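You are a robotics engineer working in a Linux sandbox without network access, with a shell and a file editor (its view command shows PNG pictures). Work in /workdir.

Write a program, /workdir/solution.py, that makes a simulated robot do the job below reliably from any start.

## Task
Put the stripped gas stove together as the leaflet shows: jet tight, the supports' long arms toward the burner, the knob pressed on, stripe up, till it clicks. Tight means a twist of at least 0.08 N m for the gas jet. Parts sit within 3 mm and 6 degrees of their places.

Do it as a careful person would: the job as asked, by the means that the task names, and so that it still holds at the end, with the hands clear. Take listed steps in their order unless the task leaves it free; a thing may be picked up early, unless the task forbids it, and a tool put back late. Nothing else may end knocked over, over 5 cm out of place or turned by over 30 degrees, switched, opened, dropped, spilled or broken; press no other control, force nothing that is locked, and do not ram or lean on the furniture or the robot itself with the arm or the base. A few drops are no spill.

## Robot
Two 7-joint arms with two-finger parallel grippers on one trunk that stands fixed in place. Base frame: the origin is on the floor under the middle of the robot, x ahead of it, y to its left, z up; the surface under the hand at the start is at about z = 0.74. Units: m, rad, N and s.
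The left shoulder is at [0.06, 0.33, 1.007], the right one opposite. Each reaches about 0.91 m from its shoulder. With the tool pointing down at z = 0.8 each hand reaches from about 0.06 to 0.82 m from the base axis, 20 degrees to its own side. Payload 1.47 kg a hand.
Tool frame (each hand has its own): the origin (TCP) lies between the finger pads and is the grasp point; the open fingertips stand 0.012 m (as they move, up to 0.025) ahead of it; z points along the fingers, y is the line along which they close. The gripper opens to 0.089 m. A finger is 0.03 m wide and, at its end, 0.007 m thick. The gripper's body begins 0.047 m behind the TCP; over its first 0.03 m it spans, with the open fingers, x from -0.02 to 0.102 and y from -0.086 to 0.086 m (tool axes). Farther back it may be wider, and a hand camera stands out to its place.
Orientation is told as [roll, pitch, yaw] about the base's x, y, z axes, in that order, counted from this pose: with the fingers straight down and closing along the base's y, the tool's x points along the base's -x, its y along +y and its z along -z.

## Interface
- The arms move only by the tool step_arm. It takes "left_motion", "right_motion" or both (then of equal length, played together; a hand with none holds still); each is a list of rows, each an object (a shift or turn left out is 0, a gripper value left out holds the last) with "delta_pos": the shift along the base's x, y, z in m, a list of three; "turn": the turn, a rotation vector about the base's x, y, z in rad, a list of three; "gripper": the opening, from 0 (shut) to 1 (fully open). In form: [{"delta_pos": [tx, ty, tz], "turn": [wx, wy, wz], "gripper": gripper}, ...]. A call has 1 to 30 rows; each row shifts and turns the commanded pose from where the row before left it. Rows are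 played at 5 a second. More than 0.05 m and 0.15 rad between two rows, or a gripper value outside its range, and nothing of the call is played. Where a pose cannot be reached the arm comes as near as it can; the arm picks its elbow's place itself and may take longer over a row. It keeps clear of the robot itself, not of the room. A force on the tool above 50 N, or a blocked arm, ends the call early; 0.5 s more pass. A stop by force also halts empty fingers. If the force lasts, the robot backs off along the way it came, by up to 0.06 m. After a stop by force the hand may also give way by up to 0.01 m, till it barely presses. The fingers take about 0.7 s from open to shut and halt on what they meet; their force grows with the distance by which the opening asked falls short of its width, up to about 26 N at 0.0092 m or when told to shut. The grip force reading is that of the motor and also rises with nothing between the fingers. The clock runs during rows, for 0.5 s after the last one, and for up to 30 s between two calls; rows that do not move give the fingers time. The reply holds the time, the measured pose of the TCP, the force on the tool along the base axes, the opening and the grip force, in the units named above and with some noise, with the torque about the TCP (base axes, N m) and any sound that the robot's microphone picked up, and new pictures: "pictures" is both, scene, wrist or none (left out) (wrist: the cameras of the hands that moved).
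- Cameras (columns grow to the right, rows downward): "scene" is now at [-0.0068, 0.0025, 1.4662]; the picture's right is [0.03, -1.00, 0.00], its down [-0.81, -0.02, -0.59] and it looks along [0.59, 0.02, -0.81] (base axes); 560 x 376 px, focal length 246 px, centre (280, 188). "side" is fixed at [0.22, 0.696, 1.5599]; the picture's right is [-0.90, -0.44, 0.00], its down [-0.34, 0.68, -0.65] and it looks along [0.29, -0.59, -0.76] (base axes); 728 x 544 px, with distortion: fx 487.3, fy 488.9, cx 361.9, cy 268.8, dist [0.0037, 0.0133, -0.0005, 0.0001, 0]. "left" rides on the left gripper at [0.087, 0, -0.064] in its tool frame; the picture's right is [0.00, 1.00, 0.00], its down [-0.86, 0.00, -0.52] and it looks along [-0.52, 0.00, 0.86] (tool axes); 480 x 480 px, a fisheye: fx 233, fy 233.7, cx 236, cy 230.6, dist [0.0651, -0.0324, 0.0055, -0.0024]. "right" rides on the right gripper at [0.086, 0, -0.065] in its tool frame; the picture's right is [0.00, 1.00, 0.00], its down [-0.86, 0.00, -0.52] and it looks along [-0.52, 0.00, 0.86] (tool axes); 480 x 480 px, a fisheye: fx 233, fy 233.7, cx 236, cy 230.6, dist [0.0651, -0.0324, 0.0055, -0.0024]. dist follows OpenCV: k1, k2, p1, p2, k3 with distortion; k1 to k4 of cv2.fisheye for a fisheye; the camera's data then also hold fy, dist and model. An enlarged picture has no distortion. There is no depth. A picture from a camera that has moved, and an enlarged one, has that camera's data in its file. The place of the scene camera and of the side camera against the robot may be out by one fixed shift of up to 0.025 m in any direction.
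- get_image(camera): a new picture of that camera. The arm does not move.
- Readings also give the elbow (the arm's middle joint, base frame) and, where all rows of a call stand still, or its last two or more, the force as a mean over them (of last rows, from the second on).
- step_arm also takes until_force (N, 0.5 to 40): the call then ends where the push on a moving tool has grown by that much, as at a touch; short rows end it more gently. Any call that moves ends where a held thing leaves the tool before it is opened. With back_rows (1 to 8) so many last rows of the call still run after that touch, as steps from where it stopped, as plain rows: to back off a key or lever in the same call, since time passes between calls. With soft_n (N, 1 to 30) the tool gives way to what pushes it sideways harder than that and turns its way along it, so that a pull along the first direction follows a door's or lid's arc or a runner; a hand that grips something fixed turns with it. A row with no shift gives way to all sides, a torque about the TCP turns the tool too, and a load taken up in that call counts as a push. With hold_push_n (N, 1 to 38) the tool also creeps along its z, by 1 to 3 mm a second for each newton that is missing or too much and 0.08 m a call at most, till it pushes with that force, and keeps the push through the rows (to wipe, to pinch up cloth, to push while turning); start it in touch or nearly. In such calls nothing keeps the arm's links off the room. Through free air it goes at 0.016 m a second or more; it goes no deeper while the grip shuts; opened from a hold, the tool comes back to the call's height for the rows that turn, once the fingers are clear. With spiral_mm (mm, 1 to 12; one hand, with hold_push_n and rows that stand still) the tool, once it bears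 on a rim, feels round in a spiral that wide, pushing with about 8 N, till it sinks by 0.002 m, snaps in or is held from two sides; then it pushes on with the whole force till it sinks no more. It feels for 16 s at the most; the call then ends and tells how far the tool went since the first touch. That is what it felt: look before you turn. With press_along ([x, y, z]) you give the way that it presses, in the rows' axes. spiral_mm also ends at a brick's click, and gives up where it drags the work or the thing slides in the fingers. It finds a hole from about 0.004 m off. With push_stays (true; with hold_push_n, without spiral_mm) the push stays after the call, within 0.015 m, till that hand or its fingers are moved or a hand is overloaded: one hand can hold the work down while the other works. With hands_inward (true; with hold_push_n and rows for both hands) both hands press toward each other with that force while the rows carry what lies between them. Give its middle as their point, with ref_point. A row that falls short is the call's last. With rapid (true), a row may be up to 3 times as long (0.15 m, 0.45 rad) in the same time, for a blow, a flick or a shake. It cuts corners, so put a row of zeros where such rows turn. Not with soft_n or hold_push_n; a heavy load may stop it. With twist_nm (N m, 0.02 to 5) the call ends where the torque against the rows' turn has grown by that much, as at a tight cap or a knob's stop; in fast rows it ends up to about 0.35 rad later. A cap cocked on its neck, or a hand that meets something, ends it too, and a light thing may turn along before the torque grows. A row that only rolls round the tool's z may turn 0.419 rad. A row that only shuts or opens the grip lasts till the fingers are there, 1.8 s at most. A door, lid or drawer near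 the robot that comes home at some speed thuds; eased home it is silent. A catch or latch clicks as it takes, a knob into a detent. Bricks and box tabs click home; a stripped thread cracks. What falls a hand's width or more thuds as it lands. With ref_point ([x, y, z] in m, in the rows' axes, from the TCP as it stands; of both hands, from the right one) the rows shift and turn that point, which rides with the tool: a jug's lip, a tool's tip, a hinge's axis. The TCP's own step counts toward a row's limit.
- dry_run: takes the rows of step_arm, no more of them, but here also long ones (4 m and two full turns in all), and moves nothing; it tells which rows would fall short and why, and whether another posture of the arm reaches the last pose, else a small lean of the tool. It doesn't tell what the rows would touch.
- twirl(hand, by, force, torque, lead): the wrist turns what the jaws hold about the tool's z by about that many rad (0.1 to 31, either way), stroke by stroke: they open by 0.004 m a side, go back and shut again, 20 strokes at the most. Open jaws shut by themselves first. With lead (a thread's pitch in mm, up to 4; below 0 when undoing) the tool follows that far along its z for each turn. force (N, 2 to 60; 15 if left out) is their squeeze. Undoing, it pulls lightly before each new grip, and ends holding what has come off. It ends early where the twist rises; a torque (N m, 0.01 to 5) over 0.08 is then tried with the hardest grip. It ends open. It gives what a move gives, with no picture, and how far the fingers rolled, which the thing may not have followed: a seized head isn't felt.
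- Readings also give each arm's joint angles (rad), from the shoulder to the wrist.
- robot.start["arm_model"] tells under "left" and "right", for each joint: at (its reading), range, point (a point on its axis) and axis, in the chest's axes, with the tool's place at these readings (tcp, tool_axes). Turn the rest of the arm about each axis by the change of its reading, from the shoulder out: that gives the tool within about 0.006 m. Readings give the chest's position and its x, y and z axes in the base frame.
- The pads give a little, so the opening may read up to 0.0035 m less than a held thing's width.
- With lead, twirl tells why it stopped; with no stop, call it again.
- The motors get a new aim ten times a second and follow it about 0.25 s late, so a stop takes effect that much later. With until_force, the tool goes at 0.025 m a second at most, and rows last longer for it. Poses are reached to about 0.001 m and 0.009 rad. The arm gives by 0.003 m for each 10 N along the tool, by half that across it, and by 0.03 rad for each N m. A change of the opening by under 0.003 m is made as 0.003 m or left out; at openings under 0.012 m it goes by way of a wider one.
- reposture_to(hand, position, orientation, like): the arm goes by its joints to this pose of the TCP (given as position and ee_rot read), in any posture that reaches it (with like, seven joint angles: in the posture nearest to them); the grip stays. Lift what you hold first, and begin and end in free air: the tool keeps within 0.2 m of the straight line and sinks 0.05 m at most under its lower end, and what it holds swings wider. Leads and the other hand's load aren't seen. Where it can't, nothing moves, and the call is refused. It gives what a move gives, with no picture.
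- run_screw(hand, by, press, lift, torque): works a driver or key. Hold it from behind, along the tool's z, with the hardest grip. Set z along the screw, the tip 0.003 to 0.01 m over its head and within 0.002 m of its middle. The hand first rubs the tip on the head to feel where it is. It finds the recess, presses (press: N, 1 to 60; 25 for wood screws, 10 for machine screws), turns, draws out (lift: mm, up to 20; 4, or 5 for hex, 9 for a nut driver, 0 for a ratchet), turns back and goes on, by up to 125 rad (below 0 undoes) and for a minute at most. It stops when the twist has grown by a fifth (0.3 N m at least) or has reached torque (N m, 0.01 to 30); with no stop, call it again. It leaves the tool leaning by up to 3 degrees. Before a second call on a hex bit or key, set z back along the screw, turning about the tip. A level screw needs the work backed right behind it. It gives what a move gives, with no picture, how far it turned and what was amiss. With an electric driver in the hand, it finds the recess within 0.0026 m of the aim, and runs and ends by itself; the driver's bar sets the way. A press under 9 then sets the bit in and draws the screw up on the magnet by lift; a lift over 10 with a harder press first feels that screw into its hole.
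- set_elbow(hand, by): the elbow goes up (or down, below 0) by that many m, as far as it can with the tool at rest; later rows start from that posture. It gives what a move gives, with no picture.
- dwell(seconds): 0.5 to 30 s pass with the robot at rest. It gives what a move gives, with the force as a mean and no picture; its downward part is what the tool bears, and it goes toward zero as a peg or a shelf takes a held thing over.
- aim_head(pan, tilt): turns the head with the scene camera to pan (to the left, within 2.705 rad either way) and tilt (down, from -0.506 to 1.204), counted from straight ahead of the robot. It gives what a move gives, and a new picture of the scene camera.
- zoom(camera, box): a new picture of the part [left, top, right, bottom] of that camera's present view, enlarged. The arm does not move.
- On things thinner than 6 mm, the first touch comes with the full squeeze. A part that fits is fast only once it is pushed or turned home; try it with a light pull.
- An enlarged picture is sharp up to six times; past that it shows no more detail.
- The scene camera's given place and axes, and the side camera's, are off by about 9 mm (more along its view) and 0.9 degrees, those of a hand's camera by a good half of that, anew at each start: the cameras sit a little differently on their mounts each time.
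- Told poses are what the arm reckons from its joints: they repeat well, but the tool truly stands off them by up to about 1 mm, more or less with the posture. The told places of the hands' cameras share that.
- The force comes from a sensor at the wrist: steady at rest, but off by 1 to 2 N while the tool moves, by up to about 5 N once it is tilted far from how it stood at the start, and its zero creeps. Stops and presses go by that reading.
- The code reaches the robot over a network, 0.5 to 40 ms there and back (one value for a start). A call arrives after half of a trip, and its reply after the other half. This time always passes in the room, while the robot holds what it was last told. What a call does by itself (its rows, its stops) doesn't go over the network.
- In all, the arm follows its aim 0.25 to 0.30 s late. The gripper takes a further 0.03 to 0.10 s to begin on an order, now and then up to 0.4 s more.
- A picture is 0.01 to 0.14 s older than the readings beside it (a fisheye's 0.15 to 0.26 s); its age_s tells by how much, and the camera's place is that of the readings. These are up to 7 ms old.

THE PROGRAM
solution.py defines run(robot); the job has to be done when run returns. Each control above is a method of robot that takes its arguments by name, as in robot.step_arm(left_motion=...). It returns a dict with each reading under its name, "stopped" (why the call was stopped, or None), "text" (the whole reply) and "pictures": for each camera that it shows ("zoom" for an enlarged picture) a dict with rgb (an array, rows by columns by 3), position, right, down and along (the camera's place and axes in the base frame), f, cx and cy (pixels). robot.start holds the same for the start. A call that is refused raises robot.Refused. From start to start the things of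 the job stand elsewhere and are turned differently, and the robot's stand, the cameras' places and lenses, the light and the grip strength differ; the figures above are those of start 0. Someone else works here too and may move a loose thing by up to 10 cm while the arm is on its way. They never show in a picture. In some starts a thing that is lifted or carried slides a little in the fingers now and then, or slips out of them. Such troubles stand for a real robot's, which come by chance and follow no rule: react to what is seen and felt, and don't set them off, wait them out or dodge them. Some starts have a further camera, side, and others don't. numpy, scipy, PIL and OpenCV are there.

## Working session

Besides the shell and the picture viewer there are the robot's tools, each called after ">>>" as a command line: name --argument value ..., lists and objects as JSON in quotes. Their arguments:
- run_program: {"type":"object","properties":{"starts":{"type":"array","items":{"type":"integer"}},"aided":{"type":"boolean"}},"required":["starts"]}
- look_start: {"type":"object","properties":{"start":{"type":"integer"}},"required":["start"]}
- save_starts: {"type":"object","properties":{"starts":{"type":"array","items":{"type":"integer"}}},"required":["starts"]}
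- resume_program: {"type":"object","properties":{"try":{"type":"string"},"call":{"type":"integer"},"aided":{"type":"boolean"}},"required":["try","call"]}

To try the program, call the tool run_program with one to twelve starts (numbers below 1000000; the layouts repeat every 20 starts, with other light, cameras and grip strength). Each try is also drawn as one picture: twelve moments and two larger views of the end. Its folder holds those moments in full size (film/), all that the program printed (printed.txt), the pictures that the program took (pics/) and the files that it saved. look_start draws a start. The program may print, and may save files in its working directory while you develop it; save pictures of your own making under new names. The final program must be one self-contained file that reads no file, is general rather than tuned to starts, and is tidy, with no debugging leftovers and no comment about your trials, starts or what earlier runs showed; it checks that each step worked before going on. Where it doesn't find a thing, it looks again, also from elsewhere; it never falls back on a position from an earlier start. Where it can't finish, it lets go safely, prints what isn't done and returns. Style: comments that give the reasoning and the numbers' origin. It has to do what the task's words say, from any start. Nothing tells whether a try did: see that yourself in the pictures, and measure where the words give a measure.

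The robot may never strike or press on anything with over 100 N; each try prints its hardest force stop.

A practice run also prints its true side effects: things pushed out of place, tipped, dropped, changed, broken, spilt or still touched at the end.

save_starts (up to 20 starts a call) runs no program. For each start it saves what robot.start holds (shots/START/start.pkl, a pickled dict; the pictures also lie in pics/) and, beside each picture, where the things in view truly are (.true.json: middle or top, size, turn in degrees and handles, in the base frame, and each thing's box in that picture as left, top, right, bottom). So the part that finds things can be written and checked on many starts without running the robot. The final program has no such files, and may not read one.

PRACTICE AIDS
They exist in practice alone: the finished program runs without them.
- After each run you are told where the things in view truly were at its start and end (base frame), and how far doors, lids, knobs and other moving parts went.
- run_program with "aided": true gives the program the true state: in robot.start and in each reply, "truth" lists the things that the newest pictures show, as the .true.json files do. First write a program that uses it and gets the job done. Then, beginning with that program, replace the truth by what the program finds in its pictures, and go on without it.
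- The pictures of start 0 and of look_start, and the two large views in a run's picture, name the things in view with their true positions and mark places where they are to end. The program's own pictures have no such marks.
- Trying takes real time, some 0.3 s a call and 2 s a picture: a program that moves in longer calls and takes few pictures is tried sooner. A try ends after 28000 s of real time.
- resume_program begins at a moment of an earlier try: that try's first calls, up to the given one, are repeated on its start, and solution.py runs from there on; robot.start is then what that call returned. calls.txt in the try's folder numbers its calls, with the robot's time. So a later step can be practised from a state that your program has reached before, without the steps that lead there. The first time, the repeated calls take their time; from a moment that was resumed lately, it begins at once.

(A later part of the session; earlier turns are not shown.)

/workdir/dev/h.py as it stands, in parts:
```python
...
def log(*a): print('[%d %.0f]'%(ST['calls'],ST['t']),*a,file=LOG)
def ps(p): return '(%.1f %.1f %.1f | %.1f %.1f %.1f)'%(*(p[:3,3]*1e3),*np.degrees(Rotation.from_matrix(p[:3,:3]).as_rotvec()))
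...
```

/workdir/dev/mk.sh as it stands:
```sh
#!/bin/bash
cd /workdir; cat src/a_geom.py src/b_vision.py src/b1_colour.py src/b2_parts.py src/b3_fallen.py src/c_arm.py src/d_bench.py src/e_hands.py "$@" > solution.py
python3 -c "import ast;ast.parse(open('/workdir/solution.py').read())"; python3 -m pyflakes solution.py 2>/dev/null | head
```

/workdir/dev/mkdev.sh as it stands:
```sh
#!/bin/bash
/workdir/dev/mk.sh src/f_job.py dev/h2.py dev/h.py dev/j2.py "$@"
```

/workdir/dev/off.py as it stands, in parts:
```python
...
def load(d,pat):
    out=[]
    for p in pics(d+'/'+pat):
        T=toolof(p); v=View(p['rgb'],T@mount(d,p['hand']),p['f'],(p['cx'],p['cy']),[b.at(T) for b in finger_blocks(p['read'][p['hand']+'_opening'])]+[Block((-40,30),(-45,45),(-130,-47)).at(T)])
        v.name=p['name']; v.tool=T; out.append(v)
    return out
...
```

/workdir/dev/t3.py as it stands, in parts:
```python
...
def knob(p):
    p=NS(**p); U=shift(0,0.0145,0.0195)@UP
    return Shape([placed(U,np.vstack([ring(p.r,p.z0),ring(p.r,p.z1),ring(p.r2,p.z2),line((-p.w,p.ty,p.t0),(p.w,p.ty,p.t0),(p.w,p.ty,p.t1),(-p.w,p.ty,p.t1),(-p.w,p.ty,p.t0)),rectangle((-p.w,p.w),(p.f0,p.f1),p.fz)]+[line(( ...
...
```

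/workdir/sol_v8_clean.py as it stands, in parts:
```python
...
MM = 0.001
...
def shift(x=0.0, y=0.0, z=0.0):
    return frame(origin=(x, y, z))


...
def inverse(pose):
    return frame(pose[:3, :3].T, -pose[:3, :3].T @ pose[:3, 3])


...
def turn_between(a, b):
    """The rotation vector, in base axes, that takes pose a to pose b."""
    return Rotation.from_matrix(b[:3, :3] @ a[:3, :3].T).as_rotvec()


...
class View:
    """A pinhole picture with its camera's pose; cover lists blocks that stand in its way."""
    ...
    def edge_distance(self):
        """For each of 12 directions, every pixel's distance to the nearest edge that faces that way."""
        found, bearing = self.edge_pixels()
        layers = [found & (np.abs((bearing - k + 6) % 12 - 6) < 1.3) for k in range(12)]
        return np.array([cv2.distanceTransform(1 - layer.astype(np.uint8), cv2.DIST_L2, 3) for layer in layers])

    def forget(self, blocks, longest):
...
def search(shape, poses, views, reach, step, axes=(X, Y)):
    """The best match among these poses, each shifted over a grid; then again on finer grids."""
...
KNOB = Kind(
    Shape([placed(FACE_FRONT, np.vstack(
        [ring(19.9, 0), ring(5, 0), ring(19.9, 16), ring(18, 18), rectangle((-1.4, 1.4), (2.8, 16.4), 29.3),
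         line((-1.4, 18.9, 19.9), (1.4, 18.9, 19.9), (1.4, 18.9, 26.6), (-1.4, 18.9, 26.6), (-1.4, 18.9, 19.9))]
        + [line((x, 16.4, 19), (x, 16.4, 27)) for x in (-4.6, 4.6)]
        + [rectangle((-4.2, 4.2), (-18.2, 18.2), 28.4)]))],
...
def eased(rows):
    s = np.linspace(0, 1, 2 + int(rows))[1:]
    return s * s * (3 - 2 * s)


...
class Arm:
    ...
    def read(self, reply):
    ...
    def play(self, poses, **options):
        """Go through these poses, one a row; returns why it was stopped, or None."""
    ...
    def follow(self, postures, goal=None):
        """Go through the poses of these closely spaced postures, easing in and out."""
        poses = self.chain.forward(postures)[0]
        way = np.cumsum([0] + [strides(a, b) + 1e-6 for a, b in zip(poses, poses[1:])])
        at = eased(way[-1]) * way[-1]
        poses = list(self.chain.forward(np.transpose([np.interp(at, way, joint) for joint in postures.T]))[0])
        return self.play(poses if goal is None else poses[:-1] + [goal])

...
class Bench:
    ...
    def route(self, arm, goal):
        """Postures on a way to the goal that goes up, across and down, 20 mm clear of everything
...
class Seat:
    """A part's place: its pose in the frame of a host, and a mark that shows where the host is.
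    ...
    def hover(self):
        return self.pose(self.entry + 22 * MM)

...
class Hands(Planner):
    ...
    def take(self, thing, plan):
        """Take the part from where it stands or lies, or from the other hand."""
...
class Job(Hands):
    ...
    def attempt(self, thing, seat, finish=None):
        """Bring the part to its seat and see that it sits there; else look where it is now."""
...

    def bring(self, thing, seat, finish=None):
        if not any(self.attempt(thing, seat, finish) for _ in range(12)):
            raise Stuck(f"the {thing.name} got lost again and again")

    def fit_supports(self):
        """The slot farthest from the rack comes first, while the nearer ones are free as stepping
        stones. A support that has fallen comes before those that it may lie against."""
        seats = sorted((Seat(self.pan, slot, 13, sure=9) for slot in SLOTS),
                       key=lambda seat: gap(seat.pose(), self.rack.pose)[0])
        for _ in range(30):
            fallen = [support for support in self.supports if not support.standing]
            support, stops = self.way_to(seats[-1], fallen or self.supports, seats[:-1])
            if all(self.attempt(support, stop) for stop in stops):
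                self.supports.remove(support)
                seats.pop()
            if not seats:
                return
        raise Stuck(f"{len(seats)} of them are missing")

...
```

```bash
cd /workdir; cat dev/h2.py dev/h.py dev/j2.py | head -120; for d in runs/0{3,4}*; do echo $d $(tail -1 $d/calls.txt | awk '{print $2}') $(grep -c "Looking again" $d/printed.txt); done | awk '$2>1500'
```

```text
# ---- dev: wraps the real job
_run=run
# ---- dev harness: logs, overlays
import pickle,json,time,traceback
np.set_printoptions(suppress=True,linewidth=220,precision=2)
LOG=open('log.txt','w',buffering=1); CNT=[0]; ST={'t':0,'truth':[],'calls':0}
def log(*a): print('[%d %.0f]'%(ST['calls'],ST['t']),*a,file=LOG)
def ps(p): return '(%.1f %.1f %.1f | %.1f %.1f %.1f)'%(*(p[:3,3]*1e3),*np.degrees(Rotation.from_matrix(p[:3,:3]).as_rotvec()))
def kname(shape): return [k for k,v in globals().items() if isinstance(v,Kind) and v.shape is shape][0] if shape is not FINGERS else 'FINGERS'
class Spy:
    def __init__(s,r): s.r=r; s.start=r.start; s.Refused=r.Refused
    def __getattr__(s,n):
        f=getattr(s.r,n)
        def g(**k):
            r=f(**k); ST['calls']+=1; ST['t']=r.get('time',ST['t'])
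            if r.get('truth'): ST['truth']=r['truth']
            if n in('zoom','get_image'): return r
            known=[l for l in r['text'].split('\n') if l and not l.startswith(('left','right','time','chest','head'))]
            if r['stopped'] or known or n in('twirl','reposture_to'): log(n,{a:b for a,b in k.items() if a in('until_force','hold_push_n','by','spiral_mm','hand')},'|',' / '.join(known)[:400])
            return r
        return g
_refine=refine
def refine(shape,pose,views,spread,*a,**k):
    p,sh=_refine(shape,pose,views,spread,*a,**k); n=kname(shape)
    if QUIET[0]: return p,sh
    if n=='FINGERS': log('mount share %.2f'%sh); return p,sh
    CNT[0]+=1; tag='%03d_%s'%(CNT[0],n)
    tr=[t for t in ST['truth'] if TN.get(t['name'])==n]; ts=''
    if tr:
        t=min(tr,key=lambda t:np.linalg.norm(np.array(t['centre'])-p[:3,3])); ts='T %s y%s t%s z%s'%(t['centre'],t['yaw'],t['tilt'],t['foot_top_z'][0])
    log(' fit',tag,'%.2f'%sh,ps(p),'d',(p[:3,3]-pose[:3,3])*1e3,ts)
    for i,v in enumerate(views):
        im=v.rgb[...,::-1].copy(); e=placed(p,shape.outline(p,v.eye)); e=e[v.shows(e[:,:3])] if len(e) else e
        for q in v.project(e[:,:3]): cv2.circle(im,tuple(int(round(x*16)) for x in q),14,(0,255,0),-1,cv2.LINE_AA,4)
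        cv2.imwrite('o_%s_%d.jpg'%(tag,i),im,[1,90])
    pickle.dump((n,pose,p,spread,a,k,[(cv2.imencode('.png',v.rgb)[1],v.camera,v.focal,v.centre+0.5,[(b.pose,b.half,b.corner) for b in v.cover],np.packbits(v.valid)) for v in views],tr),open('f_%s.pkl'%tag,'wb'))
    return p,sh
TN={'stripped gas stove':'STOVE','gas jet':'JET','spark igniter':'IGNITER','drip pan':'PAN','burner cup':'CUP','burner crown':'CROWN','burner cap':'CAP','pan support':'SUPPORT','support rack':'RACK','canister bay cover':'COVER','gas knob':'KNOB','leaflet':'LEAFLET'}
def spy(cls,name,after=None):
    f=getattr(cls,name)
    def g(self,*a,**k):
        r=f(self,*a,**k); after(self,r,*a,**k); return r
    setattr(cls,name,g)
spy(Hands,'see_load',lambda s,r,a:log('  load',ps(a.load.pose)))
spy(Arm,'press',lambda a,r,g,*x,**k:log('  press',r,x,'short',(a.pose[:3,3]-g[:3,3])*1e3,'F',a.force))
spy(Arm,'grip',lambda a,r,o:log('  grip %.1f -> %.1f'%(o*1e3,a.opening*1e3),'F',a.force))
spy(Bench,'go',lambda s,r,a,g,**k:log('travel',a.side,a.pose[:3,3]*1e3,'q',a.joints,'err %.1f'%(gap(a.pose,g)[0]*1e3)))
def packviews(views): return [(cv2.imencode('.png',v.rgb)[1],v.camera,v.focal,v.centre+0.5,[(b.pose,b.half,b.corner) for b in v.cover],np.packbits(v.valid)) for v in views]
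_recognise=globals().get('recognise')
QUIET=[False]
def recognise(thing,views,blocks,*a):
    n=kname(thing.kind.shape); CNT[0]+=1; tag='%03d_%s'%(CNT[0],n); t0=time.time()
    tr=[t for t in ST['truth'] if TN.get(t['name'])==n]
    pickle.dump((n,thing.pose,thing.pose,[(b.pose,b.half,b.corner) for b in blocks],a,{},packviews(views),tr),open('x_%s.pkl'%tag,'wb'))
    if _recognise is None: return 0,None
    QUIET[0]=True; sc,p=_recognise(thing,views,blocks,*a); QUIET[0]=False
    log(' examine',tag,'%.2f'%sc,p is not None and ps(p),'%.0fs'%(time.time()-t0),[(t['centre'],t['tilt']) for t in tr])
    return sc,p
def run(robot):
    robot=Spy(robot)
    try: job(robot)
    except Exception: log(traceback.format_exc()); print(traceback.format_exc()[-300:])

_match=match
def match(kind,pose,views,slack,standing=True,guises=1):
    if standing or not views: return _match(kind,pose,views,slack,standing,guises)
    QUIET[0]=True; p,sh=_match(kind,pose,views,slack,standing,guises); QUIET[0]=False
    log(' lying match %.2f'%sh,ps(p),'from',ps(pose)); refine(kind.shape,p,views,LYING)
    return p,sh

_rw=right_way
def right_way(kind,pose,views,before):
    q=QUIET[0]; QUIET[0]=True; p=_rw(kind,pose,views,before); QUIET[0]=q
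    if p is not pose: log(' TWIN',kname(kind.shape))
    return p
def alltruth(robot,B):
    T={}
    for cam in('scene','left','right'):
        for t in robot.get_image(camera=cam).get('truth') or []: T[t['name'],tuple(t['centre'])]=t
    return list(T.values())
def tshort(t): return '%s%s y%s t%s z%s'%(t['name'],t['centre'],t['yaw'],t['tilt'],t['foot_top_z'])
_clear=Job.clear_hands
def clear(self):
    import sys
    e=sys.exc_info()[1]
    if e is not None: log('!!! TROUBLE',repr(e),[(a.side,a.pose[:3,3]*1e3,a.opening) for a in self.arms.values()])
    _clear(self)
    if e is not None:
        for t in alltruth(self.robot,self):
            if t['name'] in TN or 'board' in t['name'] or 'rest' in t['name']: log('     now',tshort(t))
Job.clear_hands=clear
_att=Job.attempt
def att(self,thing,seat,finish=None):
    log('=====',thing.name)
    pickle.dump((ST['calls'],[(t.name,t.pose,t.score,t.fitted,t in self.supports,t.standing) for t in self.things],{s:a.mount for s,a in self.arms.items()}),open('state_%03d.pkl'%ST['calls'],'wb'))
    r=_att(self,thing,seat,finish)
    if r: log('  result',thing.name,ps(inverse(seat.pose())@thing.pose))
    return r
Job.attempt=att
spy(Hands,'put',lambda s,r,a,seat,way:log('  seated',a.load.thing.name,ps(inverse(seat.pose())@a.pose@a.load.pose)))
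spy(Arm,'lean',lambda a,r,p:log('  lean',a.side,p,a.pose[:3,3]*1e3,'F',a.force-a.zero))
spy(Bench,'vantage',lambda s,r,a,g,t:log('  vantage',t.name,None if r is None else (r[:3,3]-g[:3,3])*1e3))
spy(Job,'look_around',lambda s,r:log('scores',{t.name:round(float(t.score),2) for t in s.things}))
spy(Job,'find',lambda s,r,t:log('found',t.name,t.pose is not None and ps(t.pose),t.score))
spy(Planner,'relay',lambda s,r,t,z:log('  relay',None if r is None else (r[0].arm.side,r[0].hold.width*1e3,round(r[0].cost,1),ps(r[0].grasp),'meet',ps(r[1]),r[2].hold.width*1e3,round(r[2].cost,1))))
def job(robot):
    pickle.dump(robot.start,open('start.pkl','wb'))
    _run(robot)
    for t in alltruth(robot,None):
        if t['name'] in TN: log('END',tshort(t))
_steps0=Job.steps
def _traced(f):
    def g():
        try: f()
        except Exception: log(traceback.format_exc()); raise
    return g
Job.steps=lambda self:[(n,_traced(f)) for n,f in _steps0(self)]
runs/030_start1003 1679.0 7
runs/030_start3006 1731.8 8
runs/031_start2004 1677.4 6
runs/031_start4016 1972.7 8
runs/032_start4016 2343.2 4
runs/032_start6001 2661.5 2
runs/032_start8018 1716.6 5
runs/044_start505 2098.5 11
runs/044_start506 10729.8 14
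```

```bash
cd /workdir; cat > dev/knobdrop.py <<'E'

# ---- dev: let the knob fall in mid carry, at full pace (9000s) or a quarter of it (9100s)
import os,re
START=int(re.search(r'start(\d+)',os.getcwd()).group(1)); SLOW=4 if START//100%2 else 1
_strides=strides
def knobdrop(self):
    global strides
    seat=Seat(self.stove, shift(146.8 * MM, -133.5 * MM, 41.3 * MM), 10, sure=0, short=1.5, out=-Y, mark=self.stove)
    plan=self.plan(self.knob,self.knob.pose,seat); arm=plan.arm
    log('knob at',ps(self.knob.pose),'hover',ps(seat.hover()))
    self.take(self.knob,plan)
    strides=lambda a,b:_strides(a,b)*SLOW
    up,across,down=self.route(arm,seat.hover()@plan.way@inverse(arm.load.pose))
    got=[]; arm.play=lambda poses,**o:got.extend(poses); arm.follow(np.vstack([up,across])); del arm.play
    strides=_strides
    cut=len(got)//2; first=max(0,cut-15); load=arm.load; arm.play(got[:first]); arm.load=None
    aims=[arm.aim,*got[first:first+30]]
    rows=[{"delta_pos": (b - a)[:3, 3].tolist(), "turn": turn_between(a, b).tolist()} for a,b in zip(aims,aims[1:])]
    rows[cut-first-1]['gripper']=0.2
    log('drop at',ps(got[cut]@load.pose),'mm/row %.1f'%(np.linalg.norm(rows[cut-first]['delta_pos'])*1e3),len(got))
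    print('drop at',ps(got[cut]@load.pose),'way',np.array(rows[cut-first]['delta_pos'])*1e3)
    r=self.robot.step_arm(**{arm.side+'_motion':rows}); arm.aim=None; arm.read(r)
    self.robot.dwell(seconds=20); self.knob.pose=None
_steps1=Job.steps
Job.steps=lambda self:[_steps1(self)[0],('drop',lambda:knobdrop(self))]
E
dev/mkdev.sh dev/knobdrop.py
```

```text
(no output)
```

>>> run_program --starts '[9006,9106,9001,9101,9003,9103,9008,9108,9012,9112,9015,9115]' --aided true

```text
start 9006: the program ran to its end; ended at 131 s after 101 calls; force stops 0; side effects: none; picture: runs/045_start9006/film.png
truly, at the start (base frame, m): stripped gas stove middle [0.531, 0.24, 0.779], turned -90.0 degrees; spark igniter middle [0.363, 0.484, 0.78], turned -92.0 degrees; drip pan middle [0.579, 0.555, 0.754], turned -80.0 degrees; burner cup middle [0.735, -0.042, 0.766], turned 1.0 degrees; burner crown middle [0.368, 0.619, 0.756], turned -92.0 degrees; burner cap middle [0.452, -0.252, 0.748], turned 130.0 degrees; canister bay cover middle [0.542, 0.005, 0.753], turned -90.0 degrees; pan support middle [0.606, -0.165, 0.775], turned -83.0 degrees; pan support middle [0.646, -0.16, 0.775], turned -83.0 degrees; pan support middle [0.686, -0.156, 0.775], turned -83.0 degrees; pan support middle [0.726, -0.151, 0.775], turned -83.0 degrees; gas jet middle [0.365, 0.534, 0.757], turned -92.0 degrees; gas knob middle [0.416, -0.086, 0.768], turned -98.0 degrees; small iron lower half middle [0.592, -0.705, 0.779], turned -90.0 degrees; knob rest middle [0.421, -0.087, 0.746], turned -98.0 degrees; upper baking plate middle [0.42, -0.557, 0.766], turned -90.0 degrees
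truly, at the end (base frame, m): stripped gas stove middle [0.531, 0.24, 0.779], turned -90.0 degrees; spark igniter middle [0.363, 0.484, 0.78], turned -92.0 degrees; drip pan middle [0.579, 0.555, 0.754], turned -80.0 degrees; burner cup middle [0.735, -0.042, 0.766], turned 1.0 degrees; burner crown middle [0.368, 0.619, 0.756], turned -92.0 degrees; burner cap middle [0.452, -0.252, 0.748], turned 130.0 degrees; canister bay cover middle [0.542, 0.008, 0.753], turned -92.0 degrees; pan support middle [0.606, -0.165, 0.775], turned -83.0 degrees; pan support middle [0.646, -0.16, 0.775], turned -83.0 degrees; pan support middle [0.686, -0.156, 0.775], turned -83.0 degrees; pan support middle [0.726, -0.151, 0.775], turned -83.0 degrees; gas jet middle [0.365, 0.534, 0.757], turned -92.0 degrees; gas knob middle [0.397, -0.035, 0.76], turned -136.0 degrees; burner parts board middle [0.366, 0.559, 0.753], turned -92.0 degrees; upper baking plate middle [0.42, -0.557, 0.766], turned -90.0 degrees; heat cover middle [0.592, -0.4, 0.751], turned -90.0 degrees
drop at (412.0 24.1 868.5 | 0.0 0.0 -93.4) way [-10.34  39.41   0.25]
The stove is together.

start 9106: the program ran to its end; ended at 132 s after 102 calls; force stops 0; side effects: none; picture: runs/045_start9106/film.png
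truly, at the start (base frame, m): stripped gas stove middle [0.531, 0.24, 0.779], turned -90.0 degrees; spark igniter middle [0.363, 0.484, 0.78], turned -92.0 degrees; drip pan middle [0.579, 0.555, 0.754], turned -80.0 degrees; burner cup middle [0.735, -0.042, 0.766], turned 1.0 degrees; burner crown middle [0.368, 0.619, 0.756], turned -92.0 degrees; burner cap middle [0.452, -0.252, 0.748], turned 129.0 degrees; canister bay cover middle [0.542, 0.005, 0.753], turned -90.0 degrees; pan support middle [0.606, -0.165, 0.775], turned -83.0 degrees; pan support middle [0.646, -0.161, 0.775], turned -83.0 degrees; pan support middle [0.686, -0.156, 0.775], turned -83.0 degrees; pan support middle [0.725, -0.151, 0.775], turned -83.0 degrees; gas jet middle [0.365, 0.534, 0.757], turned -92.0 degrees; gas knob middle [0.416, -0.086, 0.768], turned -98.0 degrees; knob rest middle [0.421, -0.087, 0.746], turned -98.0 degrees; support rack middle [0.667, -0.165, 0.751], turned -83.0 degrees; heat cover middle [0.592, -0.4, 0.751], turned -90.0 degrees
truly, at the end (base frame, m): stripped gas stove middle [0.531, 0.24, 0.779], turned -90.0 degrees; spark igniter middle [0.363, 0.484, 0.78], turned -92.0 degrees; drip pan middle [0.579, 0.555, 0.754], turned -80.0 degrees; burner cup middle [0.735, -0.042, 0.766], turned 1.0 degrees; burner crown middle [0.368, 0.619, 0.756], turned -92.0 degrees; burner cap middle [0.452, -0.252, 0.748], turned 129.0 degrees; canister bay cover middle [0.542, 0.005, 0.753], turned -90.0 degrees; pan support middle [0.606, -0.165, 0.775], turned -83.0 degrees; pan support middle [0.646, -0.161, 0.775], turned -83.0 degrees; pan support middle [0.686, -0.156, 0.775], turned -83.0 degrees; pan support middle [0.725, -0.151, 0.775], turned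 -83.0 degrees; gas jet middle [0.365, 0.534, 0.757], turned -92.0 degrees; gas knob middle [0.417, -0.083, 0.765], turned 7.0 degrees; burner parts board middle [0.366, 0.559, 0.753], turned -92.0 degrees; upper baking plate middle [0.42, -0.557, 0.766], turned -90.0 degrees; heat cover middle [0.592, -0.4, 0.751], turned -90.0 degrees
drop at (420.7 -10.6 868.2 | -0.0 0.0 -95.1) way [-2.32 10.92  0.23]
The stove is together.

start 9001: the program ran to its end; ended at 128 s after 102 calls; force stops 0; side effects: none; picture: runs/045_start9001/film.png
truly, at the start (base frame, m): stripped gas stove middle [0.481, 0.19, 0.779], turned -90.0 degrees; spark igniter middle [0.316, 0.452, 0.78], turned -87.0 degrees; drip pan middle [0.503, 0.507, 0.754], turned -90.0 degrees; burner cup middle [0.586, -0.317, 0.766], turned -8.0 degrees; burner crown middle [0.309, 0.587, 0.756], turned -87.0 degrees; burner cap middle [0.364, -0.251, 0.748], turned 148.0 degrees; canister bay cover middle [0.492, -0.045, 0.753], turned -90.0 degrees; pan support middle [0.561, -0.13, 0.775], turned -124.0 degrees; pan support middle [0.595, -0.153, 0.775], turned -124.0 degrees; pan support middle [0.628, -0.175, 0.775], turned -124.0 degrees; pan support middle [0.661, -0.197, 0.775], turned -124.0 degrees; gas jet middle [0.314, 0.502, 0.757], turned -87.0 degrees; gas knob middle [0.304, -0.147, 0.768], turned -87.0 degrees; knob rest middle [0.31, -0.146, 0.746], turned -87.0 degrees; support rack middle [0.607, -0.17, 0.751], turned -124.0 degrees; heat cover middle [0.542, -0.45, 0.751], turned -90.0 degrees
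truly, at the end (base frame, m): stripped gas stove middle [0.481, 0.19, 0.779], turned -90.0 degrees; spark igniter middle [0.316, 0.452, 0.78], turned -87.0 degrees; drip pan middle [0.503, 0.507, 0.754], turned -90.0 degrees; burner cup middle [0.586, -0.317, 0.766], turned -8.0 degrees; burner crown middle [0.309, 0.587, 0.756], turned -87.0 degrees; burner cap middle [0.364, -0.251, 0.748], turned 148.0 degrees; canister bay cover middle [0.492, -0.045, 0.753], turned -90.0 degrees; pan support middle [0.561, -0.13, 0.775], turned -124.0 degrees; pan support middle [0.595, -0.153, 0.775], turned -124.0 degrees; pan support middle [0.628, -0.175, 0.775], turned -124.0 degrees; pan support middle [0.661, -0.197, 0.775], turned -124.0 degrees; gas jet middle [0.314, 0.502, 0.757], turned -87.0 degrees; gas knob middle [0.315, -0.041, 0.76], turned -106.0 degrees; burner parts board middle [0.312, 0.527, 0.753], turned -87.0 degrees; upper baking plate middle [0.37, -0.607, 0.766], turned -90.0 degrees; heat cover middle [0.542, -0.45, 0.751], turned -90.0 degrees
drop at (334.4 -0.8 796.4 | -0.0 0.1 -89.6) way [-1.9  39.86 -5.25]
The stove is together.

start 9101: the program ran to its end; ended at 134 s after 102 calls; force stops 0; side effects: none; picture: runs/045_start9101/film.png
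truly, at the start (base frame, m): stripped gas stove middle [0.481, 0.19, 0.779], turned -90.0 degrees; spark igniter middle [0.316, 0.452, 0.78], turned -87.0 degrees; drip pan middle [0.503, 0.507, 0.754], turned -90.0 degrees; burner cup middle [0.586, -0.317, 0.766], turned -8.0 degrees; burner crown middle [0.309, 0.587, 0.756], turned -87.0 degrees; burner cap middle [0.364, -0.251, 0.748], turned 148.0 degrees; canister bay cover middle [0.492, -0.045, 0.753], turned -90.0 degrees; pan support middle [0.561, -0.13, 0.775], turned -124.0 degrees; pan support middle [0.595, -0.153, 0.775], turned -124.0 degrees; pan support middle [0.628, -0.175, 0.775], turned -124.0 degrees; pan support middle [0.661, -0.197, 0.775], turned -124.0 degrees; gas jet middle [0.314, 0.502, 0.757], turned -87.0 degrees; gas knob middle [0.304, -0.147, 0.768], turned -87.0 degrees; knob rest middle [0.31, -0.146, 0.746], turned -87.0 degrees; leaflet middle [0.748, 0.236, 0.873], turned -93.0 degrees; support rack middle [0.607, -0.17, 0.751], turned -124.0 degrees
truly, at the end (base frame, m): stripped gas stove middle [0.481, 0.19, 0.779], turned -90.0 degrees; spark igniter middle [0.316, 0.452, 0.78], turned -87.0 degrees; drip pan middle [0.503, 0.507, 0.754], turned -90.0 degrees; burner cup middle [0.586, -0.317, 0.766], turned -8.0 degrees; burner crown middle [0.309, 0.587, 0.756], turned -87.0 degrees; burner cap middle [0.364, -0.251, 0.748], turned 148.0 degrees; canister bay cover middle [0.492, -0.045, 0.753], turned -90.0 degrees; pan support middle [0.561, -0.13, 0.775], turned -124.0 degrees; pan support middle [0.595, -0.153, 0.775], turned -124.0 degrees; pan support middle [0.628, -0.175, 0.775], turned -124.0 degrees; pan support middle [0.661, -0.197, 0.775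], turned -124.0 degrees; gas jet middle [0.314, 0.502, 0.757], turned -87.0 degrees; gas knob middle [0.336, -0.055, 0.755], turned -70.0 degrees; burner parts board middle [0.312, 0.527, 0.753], turned -87.0 degrees; upper baking plate middle [0.37, -0.607, 0.766], turned -90.0 degrees; heat cover middle [0.542, -0.45, 0.751], turned -90.0 degrees
drop at (336.7 -35.4 799.6 | -0.0 -0.0 -88.7) way [ 0.12 11.2  -0.98]
The stove is together.

start 9003: the program ran to its end; ended at 132 s after 107 calls; force stops 0; side effects: none; picture: runs/045_start9003/film.png
truly, at the start (base frame, m): stripped gas stove middle [0.531, 0.14, 0.779], turned -90.0 degrees; spark igniter middle [0.388, 0.384, 0.78], turned -84.0 degrees; drip pan middle [0.59, 0.46, 0.754], turned -95.0 degrees; burner cup middle [0.699, -0.354, 0.766], turned -131.0 degrees; burner crown middle [0.373, 0.518, 0.756], turned -84.0 degrees; burner cap middle [0.436, -0.274, 0.748], turned 153.0 degrees; canister bay cover middle [0.586, -0.101, 0.753], turned 94.0 degrees; pan support middle [0.542, -0.223, 0.775], turned -90.0 degrees; pan support middle [0.582, -0.223, 0.775], turned -90.0 degrees; pan support middle [0.622, -0.223, 0.775], turned -90.0 degrees; pan support middle [0.662, -0.223, 0.775], turned -90.0 degrees; gas jet middle [0.382, 0.434, 0.757], turned -84.0 degrees; gas knob middle [0.387, -0.103, 0.768], turned -72.0 degrees; upper baking plate middle [0.42, -0.657, 0.766], turned -90.0 degrees; small iron lower half middle [0.592, -0.805, 0.779], turned -90.0 degrees; knob rest middle [0.392, -0.102, 0.746], turned -72.0 degrees
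truly, at the end (base frame, m): stripped gas stove middle [0.531, 0.14, 0.779], turned -90.0 degrees; spark igniter middle [0.388, 0.384, 0.78], turned -84.0 degrees; drip pan middle [0.59, 0.46, 0.754], turned -95.0 degrees; burner cup middle [0.699, -0.354, 0.766], turned -131.0 degrees; burner crown middle [0.373, 0.518, 0.756], turned -84.0 degrees; burner cap middle [0.436, -0.274, 0.748], turned 153.0 degrees; canister bay cover middle [0.586, -0.101, 0.753], turned 94.0 degrees; pan support middle [0.542, -0.223, 0.775], turned -90.0 degrees; pan support middle [0.582, -0.223, 0.775], turned -90.0 degrees; pan support middle [0.622, -0.223, 0.775], turned -90.0 degrees; pan support middle [0.662, -0.223, 0.775], turned -90.0 degrees; gas jet middle [0.382, 0.434, 0.757], turned -84.0 degrees; gas knob middle [0.323, -0.092, 0.754], turned 177.0 degrees; burner parts board middle [0.379, 0.458, 0.753], turned -84.0 degrees; upper baking plate middle [0.42, -0.657, 0.766], turned -90.0 degrees; heat cover middle [0.592, -0.5, 0.751], turned -90.0 degrees
drop at (358.5 -51.6 788.3 | 0.0 -0.0 -84.3) way [-7.65 37.57 -5.59]
The stove is together.

start 9103: the program ran to its end; ended at 133 s after 104 calls; force stops 0; side effects: none; picture: runs/045_start9103/film.png
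truly, at the start (base frame, m): stripped gas stove middle [0.531, 0.14, 0.779], turned -90.0 degrees; spark igniter middle [0.388, 0.384, 0.78], turned -84.0 degrees; drip pan middle [0.59, 0.46, 0.754], turned -95.0 degrees; burner cup middle [0.699, -0.354, 0.766], turned -131.0 degrees; burner crown middle [0.373, 0.518, 0.756], turned -84.0 degrees; burner cap middle [0.436, -0.274, 0.748], turned 153.0 degrees; canister bay cover middle [0.586, -0.101, 0.753], turned 94.0 degrees; pan support middle [0.542, -0.223, 0.775], turned -90.0 degrees; pan support middle [0.582, -0.223, 0.775], turned -90.0 degrees; pan support middle [0.622, -0.223, 0.775], turned -90.0 degrees; pan support middle [0.662, -0.223, 0.775], turned -90.0 degrees; gas jet middle [0.382, 0.434, 0.757], turned -84.0 degrees; gas knob middle [0.387, -0.103, 0.768], turned -72.0 degrees; knob rest middle [0.392, -0.102, 0.746], turned -72.0 degrees; support rack middle [0.602, -0.23, 0.751], turned -90.0 degrees
truly, at the end (base frame, m): stripped gas stove middle [0.531, 0.14, 0.779], turned -90.0 degrees; spark igniter middle [0.388, 0.384, 0.78], turned -84.0 degrees; drip pan middle [0.59, 0.46, 0.754], turned -95.0 degrees; burner cup middle [0.699, -0.354, 0.766], turned -131.0 degrees; burner crown middle [0.373, 0.518, 0.756], turned -84.0 degrees; burner cap middle [0.436, -0.274, 0.748], turned 153.0 degrees; canister bay cover middle [0.586, -0.101, 0.753], turned 94.0 degrees; pan support middle [0.542, -0.223, 0.775], turned -90.0 degrees; pan support middle [0.582, -0.223, 0.775], turned -90.0 degrees; pan support middle [0.622, -0.223, 0.775], turned -90.0 degrees; pan support middle [0.662, -0.223, 0.775], turned -90.0 degrees; gas jet middle [0.382, 0.434, 0.757], turned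 -84.0 degrees; gas knob middle [0.327, -0.087, 0.76], turned -64.0 degrees; burner parts board middle [0.379, 0.458, 0.753], turned -84.0 degrees; upper baking plate middle [0.42, -0.657, 0.766], turned -90.0 degrees; heat cover middle [0.592, -0.5, 0.751], turned -90.0 degrees
drop at (364.1 -76.6 792.4 | -0.0 0.0 -80.2) way [-1.69 10.61 -1.44]
The stove is together.

start 9008: the program ran to its end; ended at 124 s after 99 calls; force stops 0; side effects: ws knob on the floor; picture: runs/045_start9008/film.png
truly, at the start (base frame, m): stripped gas stove middle [0.481, 0.14, 0.779], turned -90.0 degrees; spark igniter middle [0.333, 0.395, 0.78], turned -88.0 degrees; drip pan middle [0.552, 0.458, 0.754], turned -86.0 degrees; burner cup middle [0.497, -0.333, 0.766], turned -23.0 degrees; burner crown middle [0.329, 0.53, 0.756], turned -88.0 degrees; burner cap middle [0.378, -0.311, 0.748], turned 163.0 degrees; canister bay cover middle [0.521, -0.108, 0.753], turned -90.0 degrees; pan support middle [0.524, -0.204, 0.775], turned -99.0 degrees; pan support middle [0.564, -0.211, 0.775], turned -99.0 degrees; pan support middle [0.603, -0.217, 0.775], turned -99.0 degrees; pan support middle [0.643, -0.223, 0.775], turned -99.0 degrees; gas jet middle [0.332, 0.445, 0.757], turned -88.0 degrees; gas knob middle [0.309, -0.116, 0.768], turned -86.0 degrees; knob rest middle [0.314, -0.116, 0.746], turned -86.0 degrees; leaflet middle [0.788, 0.171, 0.873], turned -90.0 degrees; support rack middle [0.582, -0.221, 0.751], turned -99.0 degrees
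truly, at the end (base frame, m): stripped gas stove middle [0.481, 0.14, 0.779], turned -90.0 degrees; spark igniter middle [0.333, 0.395, 0.78], turned -88.0 degrees; drip pan middle [0.552, 0.458, 0.754], turned -86.0 degrees; burner cup middle [0.497, -0.333, 0.766], turned -23.0 degrees; burner crown middle [0.329, 0.53, 0.756], turned -88.0 degrees; burner cap middle [0.378, -0.311, 0.748], turned 163.0 degrees; canister bay cover middle [0.521, -0.108, 0.753], turned -90.0 degrees; pan support middle [0.524, -0.204, 0.775], turned -99.0 degrees; pan support middle [0.564, -0.211, 0.775], turned -99.0 degrees; pan support middle [0.603, -0.217, 0.775], turned -99.0 degrees; pan support middle [0.643, -0.223, 0.775], turned -99.0 degrees; gas jet middle [0.332, 0.445, 0.757], turned -88.0 degrees; gas knob middle [-0.531, 0.434, 0.014], turned -164.0 degrees; burner parts board middle [0.331, 0.47, 0.753], turned -88.0 degrees; upper baking plate middle [0.37, -0.657, 0.766], turned -90.0 degrees; heat cover middle [0.542, -0.5, 0.751], turned -90.0 degrees
drop at (327.3 -30.2 791.0 | 0.0 -0.0 -88.6) way [-0.8  39.15 -5.46]
The stove is together.

start 9108: the program ran to its end; ended at 131 s after 102 calls; force stops 0; side effects: none; picture: runs/045_start9108/film.png
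truly, at the start (base frame, m): stripped gas stove middle [0.481, 0.14, 0.779], turned -90.0 degrees; spark igniter middle [0.333, 0.395, 0.78], turned -88.0 degrees; drip pan middle [0.551, 0.458, 0.754], turned -86.0 degrees; burner cup middle [0.497, -0.333, 0.766], turned -23.0 degrees; burner crown middle [0.329, 0.53, 0.756], turned -88.0 degrees; burner cap middle [0.378, -0.311, 0.748], turned 163.0 degrees; canister bay cover middle [0.521, -0.107, 0.753], turned -90.0 degrees; pan support middle [0.524, -0.204, 0.775], turned -99.0 degrees; pan support middle [0.564, -0.21, 0.775], turned -99.0 degrees; pan support middle [0.603, -0.217, 0.775], turned -99.0 degrees; pan support middle [0.643, -0.223, 0.775], turned -99.0 degrees; gas jet middle [0.331, 0.445, 0.757], turned -88.0 degrees; gas knob middle [0.309, -0.116, 0.768], turned -86.0 degrees; knob rest middle [0.314, -0.116, 0.746], turned -86.0 degrees; support rack middle [0.583, -0.22, 0.751], turned -99.0 degrees; leaflet middle [0.787, 0.172, 0.873], turned -90.0 degrees
truly, at the end (base frame, m): stripped gas stove middle [0.481, 0.14, 0.779], turned -90.0 degrees; spark igniter middle [0.333, 0.395, 0.78], turned -88.0 degrees; drip pan middle [0.551, 0.458, 0.754], turned -86.0 degrees; burner cup middle [0.497, -0.333, 0.766], turned -23.0 degrees; burner crown middle [0.329, 0.53, 0.756], turned -88.0 degrees; burner cap middle [0.378, -0.311, 0.748], turned 163.0 degrees; canister bay cover middle [0.521, -0.107, 0.753], turned -90.0 degrees; pan support middle [0.524, -0.204, 0.775], turned -99.0 degrees; pan support middle [0.564, -0.21, 0.775], turned -99.0 degrees; pan support middle [0.603, -0.217, 0.775], turned -99.0 degrees; pan support middle [0.643, -0.223, 0.775], turned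 -99.0 degrees; gas jet middle [0.331, 0.445, 0.757], turned -88.0 degrees; gas knob middle [0.312, -0.038, 0.76], turned -109.0 degrees; burner parts board middle [0.331, 0.47, 0.753], turned -88.0 degrees; upper baking plate middle [0.37, -0.657, 0.766], turned -90.0 degrees; heat cover middle [0.542, -0.5, 0.751], turned -90.0 degrees
drop at (327.6 -39.2 792.7 | -0.0 -0.0 -88.4) way [-0.4  10.89 -1.51]
The stove is together.

start 9012: the program ran to its end; ended at 136 s after 102 calls; force stops 0; side effects: none; picture: runs/045_start9012/film.png
truly, at the start (base frame, m): stripped gas stove middle [0.513, 0.166, 0.779], turned -180.0 degrees; spark igniter middle [0.421, 0.396, 0.78], turned -83.0 degrees; drip pan middle [0.667, 0.524, 0.754], turned -6.0 degrees; burner cup middle [0.483, -0.173, 0.766], turned -111.0 degrees; burner crown middle [0.404, 0.53, 0.756], turned -83.0 degrees; burner cap middle [0.493, -0.263, 0.748], turned 75.0 degrees; canister bay cover middle [0.542, -0.045, 0.753], turned -90.0 degrees; pan support middle [0.591, -0.146, 0.775], turned -102.0 degrees; pan support middle [0.63, -0.155, 0.775], turned -102.0 degrees; pan support middle [0.669, -0.163, 0.775], turned -102.0 degrees; pan support middle [0.708, -0.172, 0.775], turned -102.0 degrees; gas jet middle [0.415, 0.446, 0.757], turned -83.0 degrees; gas knob middle [0.383, -0.148, 0.768], turned -111.0 degrees; knob rest middle [0.388, -0.15, 0.746], turned -111.0 degrees; burner parts board middle [0.412, 0.471, 0.753], turned -83.0 degrees; leaflet middle [0.811, 0.167, 0.873], turned -95.0 degrees
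truly, at the end (base frame, m): stripped gas stove middle [0.513, 0.166, 0.779], turned -180.0 degrees; spark igniter middle [0.421, 0.396, 0.78], turned -83.0 degrees; drip pan middle [0.667, 0.524, 0.754], turned -6.0 degrees; burner cup middle [0.483, -0.173, 0.766], turned -111.0 degrees; burner crown middle [0.404, 0.53, 0.756], turned -83.0 degrees; burner cap middle [0.493, -0.263, 0.748], turned 75.0 degrees; canister bay cover middle [0.542, -0.045, 0.753], turned -90.0 degrees; pan support middle [0.591, -0.146, 0.775], turned -102.0 degrees; pan support middle [0.63, -0.155, 0.775], turned -102.0 degrees; pan support middle [0.669, -0.163, 0.775], turned -102.0 degrees; pan support middle [0.708, -0.172, 0.775], turned -102.0 degrees; gas jet middle [0.415, 0.446, 0.757], turned -83.0 degrees; gas knob middle [0.482, 0.011, 0.76], turned -6.0 degrees; burner parts board middle [0.412, 0.471, 0.753], turned -83.0 degrees; upper baking plate middle [0.42, -0.607, 0.766], turned -90.0 degrees; heat cover middle [0.592, -0.45, 0.751], turned -90.0 degrees
drop at (483.8 67.7 884.4 | 0.1 -0.1 -140.9) way [ 6.31 42.92  1.39]
The stove is together.

start 9112: the program ran to its end; ended at 145 s after 103 calls; force stops 0; side effects: none; picture: runs/045_start9112/film.png
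truly, at the start (base frame, m): stripped gas stove middle [0.513, 0.166, 0.779], turned -180.0 degrees; spark igniter middle [0.421, 0.396, 0.78], turned -83.0 degrees; drip pan middle [0.667, 0.524, 0.754], turned -6.0 degrees; burner cup middle [0.483, -0.173, 0.766], turned -111.0 degrees; burner crown middle [0.404, 0.53, 0.756], turned -83.0 degrees; burner cap middle [0.493, -0.263, 0.748], turned 75.0 degrees; canister bay cover middle [0.542, -0.045, 0.753], turned -90.0 degrees; pan support middle [0.591, -0.146, 0.775], turned -102.0 degrees; pan support middle [0.63, -0.155, 0.775], turned -102.0 degrees; pan support middle [0.669, -0.163, 0.775], turned -102.0 degrees; pan support middle [0.708, -0.172, 0.775], turned -102.0 degrees; gas jet middle [0.415, 0.446, 0.757], turned -83.0 degrees; gas knob middle [0.383, -0.148, 0.768], turned -111.0 degrees; knob rest middle [0.388, -0.15, 0.746], turned -111.0 degrees; support rack middle [0.648, -0.166, 0.751], turned -102.0 degrees; heat cover middle [0.592, -0.45, 0.751], turned -90.0 degrees
truly, at the end (base frame, m): stripped gas stove middle [0.513, 0.166, 0.779], turned -180.0 degrees; spark igniter middle [0.421, 0.396, 0.78], turned -83.0 degrees; drip pan middle [0.667, 0.524, 0.754], turned -6.0 degrees; burner cup middle [0.483, -0.173, 0.766], turned -111.0 degrees; burner crown middle [0.404, 0.53, 0.756], turned -83.0 degrees; burner cap middle [0.493, -0.263, 0.748], turned 75.0 degrees; canister bay cover middle [0.542, -0.045, 0.753], turned -90.0 degrees; pan support middle [0.591, -0.146, 0.775], turned -102.0 degrees; pan support middle [0.63, -0.155, 0.775], turned -102.0 degrees; pan support middle [0.669, -0.163, 0.775], turned -102.0 degrees; pan support middle [0.708, -0.172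, 0.775], turned -102.0 degrees; gas jet middle [0.415, 0.446, 0.757], turned -83.0 degrees; gas knob middle [0.461, 0.1, 0.776], turned 173.0 degrees; burner parts board middle [0.412, 0.471, 0.753], turned -83.0 degrees; upper baking plate middle [0.42, -0.607, 0.766], turned -90.0 degrees; heat cover middle [0.592, -0.45, 0.751], turned -90.0 degrees
drop at (483.3 58.4 884.0 | 0.1 -0.1 -139.5) way [ 1.48 11.05  0.33]
The stove is together.

start 9015: the program ran to its end; ended at 156 s after 127 calls; force stops 0; side effects: none; picture: runs/045_start9015/film.png
truly, at the start (base frame, m): stripped gas stove middle [0.431, 0.19, 0.779], turned -90.0 degrees; spark igniter middle [0.285, 0.447, 0.78], turned -87.0 degrees; drip pan middle [0.472, 0.508, 0.754], turned -172.0 degrees; burner cup middle [0.351, -0.326, 0.766], turned -20.0 degrees; burner crown middle [0.277, 0.582, 0.756], turned -87.0 degrees; burner cap middle [0.265, -0.203, 0.748], turned 81.0 degrees; canister bay cover middle [0.5, -0.036, 0.753], turned -87.0 degrees; pan support middle [0.506, -0.181, 0.775], turned -93.0 degrees; pan support middle [0.545, -0.183, 0.775], turned -93.0 degrees; pan support middle [0.585, -0.186, 0.775], turned -93.0 degrees; pan support middle [0.625, -0.188, 0.775], turned -93.0 degrees; gas jet middle [0.282, 0.497, 0.757], turned -87.0 degrees; gas knob middle [0.351, -0.183, 0.768], turned -79.0 degrees; knob rest middle [0.356, -0.182, 0.746], turned -79.0 degrees; support rack middle [0.565, -0.191, 0.751], turned -93.0 degrees; heat cover middle [0.492, -0.45, 0.751], turned -90.0 degrees
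truly, at the end (base frame, m): stripped gas stove middle [0.431, 0.19, 0.779], turned -90.0 degrees; spark igniter middle [0.285, 0.447, 0.78], turned -87.0 degrees; drip pan middle [0.472, 0.508, 0.754], turned -172.0 degrees; burner cup middle [0.351, -0.326, 0.766], turned -20.0 degrees; burner crown middle [0.277, 0.582, 0.756], turned -87.0 degrees; burner cap middle [0.265, -0.203, 0.748], turned 81.0 degrees; canister bay cover middle [0.5, -0.036, 0.753], turned -87.0 degrees; pan support middle [0.506, -0.181, 0.775], turned -93.0 degrees; pan support middle [0.545, -0.183, 0.775], turned -93.0 degrees; pan support middle [0.585, -0.186, 0.775], turned -93.0 degrees; pan support middle [0.625, -0.188, 0.775], turned -93.0 degrees; gas jet middle [0.282, 0.497, 0.757], turned -87.0 degrees; gas knob middle [0.636, -0.516, 0.76], turned -64.0 degrees; burner parts board middle [0.281, 0.522, 0.753], turned -87.0 degrees; upper baking plate middle [0.32, -0.607, 0.766], turned -90.0 degrees; heat cover middle [0.492, -0.45, 0.751], turned -90.0 degrees
drop at (340.6 -41.3 871.8 | -0.0 0.0 -85.1) way [-13.66  40.1    0.11]
The stove is together.

start 9115: the program ran to its end; ended at 135 s after 103 calls; force stops 0; side effects: none; picture: runs/045_start9115/film.png
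truly, at the start (base frame, m): stripped gas stove middle [0.431, 0.19, 0.779], turned -90.0 degrees; spark igniter middle [0.285, 0.447, 0.78], turned -87.0 degrees; drip pan middle [0.472, 0.508, 0.754], turned -172.0 degrees; burner cup middle [0.351, -0.326, 0.766], turned -20.0 degrees; burner crown middle [0.277, 0.582, 0.756], turned -87.0 degrees; burner cap middle [0.265, -0.203, 0.748], turned 81.0 degrees; canister bay cover middle [0.5, -0.036, 0.753], turned -87.0 degrees; pan support middle [0.506, -0.181, 0.775], turned -93.0 degrees; pan support middle [0.545, -0.183, 0.775], turned -93.0 degrees; pan support middle [0.585, -0.186, 0.775], turned -93.0 degrees; pan support middle [0.625, -0.188, 0.775], turned -93.0 degrees; gas jet middle [0.282, 0.497, 0.757], turned -87.0 degrees; gas knob middle [0.351, -0.183, 0.768], turned -79.0 degrees; knob rest middle [0.356, -0.182, 0.746], turned -79.0 degrees; support rack middle [0.565, -0.191, 0.751], turned -93.0 degrees; heat cover middle [0.492, -0.45, 0.751], turned -90.0 degrees
truly, at the end (base frame, m): stripped gas stove middle [0.431, 0.19, 0.779], turned -90.0 degrees; spark igniter middle [0.285, 0.447, 0.78], turned -87.0 degrees; drip pan middle [0.472, 0.508, 0.754], turned -172.0 degrees; burner cup middle [0.351, -0.326, 0.766], turned -20.0 degrees; burner crown middle [0.277, 0.582, 0.756], turned -87.0 degrees; burner cap middle [0.265, -0.203, 0.748], turned 81.0 degrees; canister bay cover middle [0.5, -0.036, 0.753], turned -87.0 degrees; pan support middle [0.506, -0.181, 0.775], turned -93.0 degrees; pan support middle [0.545, -0.183, 0.775], turned -93.0 degrees; pan support middle [0.585, -0.186, 0.775], turned -93.0 degrees; pan support middle [0.625, -0.188, 0.775],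 turned -93.0 degrees; gas jet middle [0.282, 0.497, 0.757], turned -87.0 degrees; gas knob middle [0.216, 0.046, 0.76], turned -51.0 degrees; burner parts board middle [0.281, 0.522, 0.753], turned -87.0 degrees; upper baking plate middle [0.32, -0.607, 0.766], turned -90.0 degrees; heat cover middle [0.492, -0.45, 0.751], turned -90.0 degrees
drop at (351.3 -69.7 871.8 | -0.0 -0.0 -83.8) way [-3.18 10.71  0.16]
The stove is together.
```

```bash
cd /workdir; cp -r src src_v8; python3 - <<'E'
def sub(path, a, b):
    s=open(path).read(); assert s.count(a)==1,(path,a,s.count(a)); open(path,'w').write(s.replace(a,b))
sub('src/b_vision.py','''        return np.array([cv2.distanceTransform(1 - layer.astype(np.uint8), cv2.DIST_L2, 3) for layer in layers])
''','''        distances = [cv2.distanceTransform(1 - layer.astype(np.uint8), cv2.DIST_L2, 3) for layer in layers]
        return np.minimum(distances, np.float32(self.size.max()))  # a direction may have no edge at all
''')
sub('src/c_arm.py','''        at = eased(way[-1]) * way[-1]
''','''        # The knob is a wheel, and its way runs along the table's edge. At a quarter of the pace it wouldn't roll far.
        at = eased(way[-1] * (4 if self.load and self.load.thing.kind is KNOB else 1)) * way[-1]
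''')
sub('src/f_job.py','''    def bring(self, thing, seat, finish=None):
        if not any(self.attempt(thing, seat, finish) for _ in range(12)):
''','''    def patience(self, parts=1):
        """Allow tries for 2400 s a part: enough for three searches of the whole bench, or twenty drags."""
        def clock():
            return max(arm.reply["time"] for arm in self.arms.values())

        end = clock() + 2400 * parts
        while clock() < end:
            yield

    def bring(self, thing, seat, finish=None):
        if not any(self.attempt(thing, seat, finish) for _ in self.patience()):
''')
sub('src/f_job.py','''        for _ in range(30):
''','''        for _ in self.patience(len(seats)):
''')
E
dev/mk.sh src/f_job.py; python3 dev/lint.py solution.py; diff sol_v8_clean.py solution.py; cp solution.py sol_v9_clean.py
python3 - <<'E'
import numpy as np, pickle, glob, importlib.util
spec=importlib.util.spec_from_file_location('s','/workdir/solution.py'); s=importlib.util.module_from_spec(spec); spec.loader.exec_module(s)
v=s.View(np.zeros((100,100,3),np.uint8),np.eye(4),100,(50,50)); print(v.edge_distance.dtype,v.edge_distance.max(),v.edge_distance.shape)
st=pickle.load(open(sorted(glob.glob('/workdir/shots/*/start.pkl'))[0],'rb')); print(repr(st['time']))
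E
```

```text
undefined set()
long []
417c417,418
<         return np.array([cv2.distanceTransform(1 - layer.astype(np.uint8), cv2.DIST_L2, 3) for layer in layers])
---
>         distances = [cv2.distanceTransform(1 - layer.astype(np.uint8), cv2.DIST_L2, 3) for layer in layers]
>         return np.minimum(distances, np.float32(self.size.max()))  # a direction may have no edge at all
1034c1035,1036
<         at = eased(way[-1]) * way[-1]
---
>         # The knob is a wheel, and its way runs along the table's edge. At a quarter of the pace it wouldn't roll far.
>         at = eased(way[-1] * (4 if self.load and self.load.thing.kind is KNOB else 1)) * way[-1]
1955a1958,1966
>     def patience(self, parts=1):
>         """Allow tries for 2400 s a part: enough for three searches of the whole bench, or twenty drags."""
>         def clock():
>             return max(arm.reply["time"] for arm in self.arms.values())
> 
>         end = clock() + 2400 * parts
>         while clock() < end:
>             yield
> 
1957c1968
<         if not any(self.attempt(thing, seat, finish) for _ in range(12)):
---
>         if not any(self.attempt(thing, seat, finish) for _ in self.patience()):
1965c1976
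<         for _ in range(30):
---
>         for _ in self.patience(len(seats)):
float32 100.0 (12, 100, 100)
0.0
```

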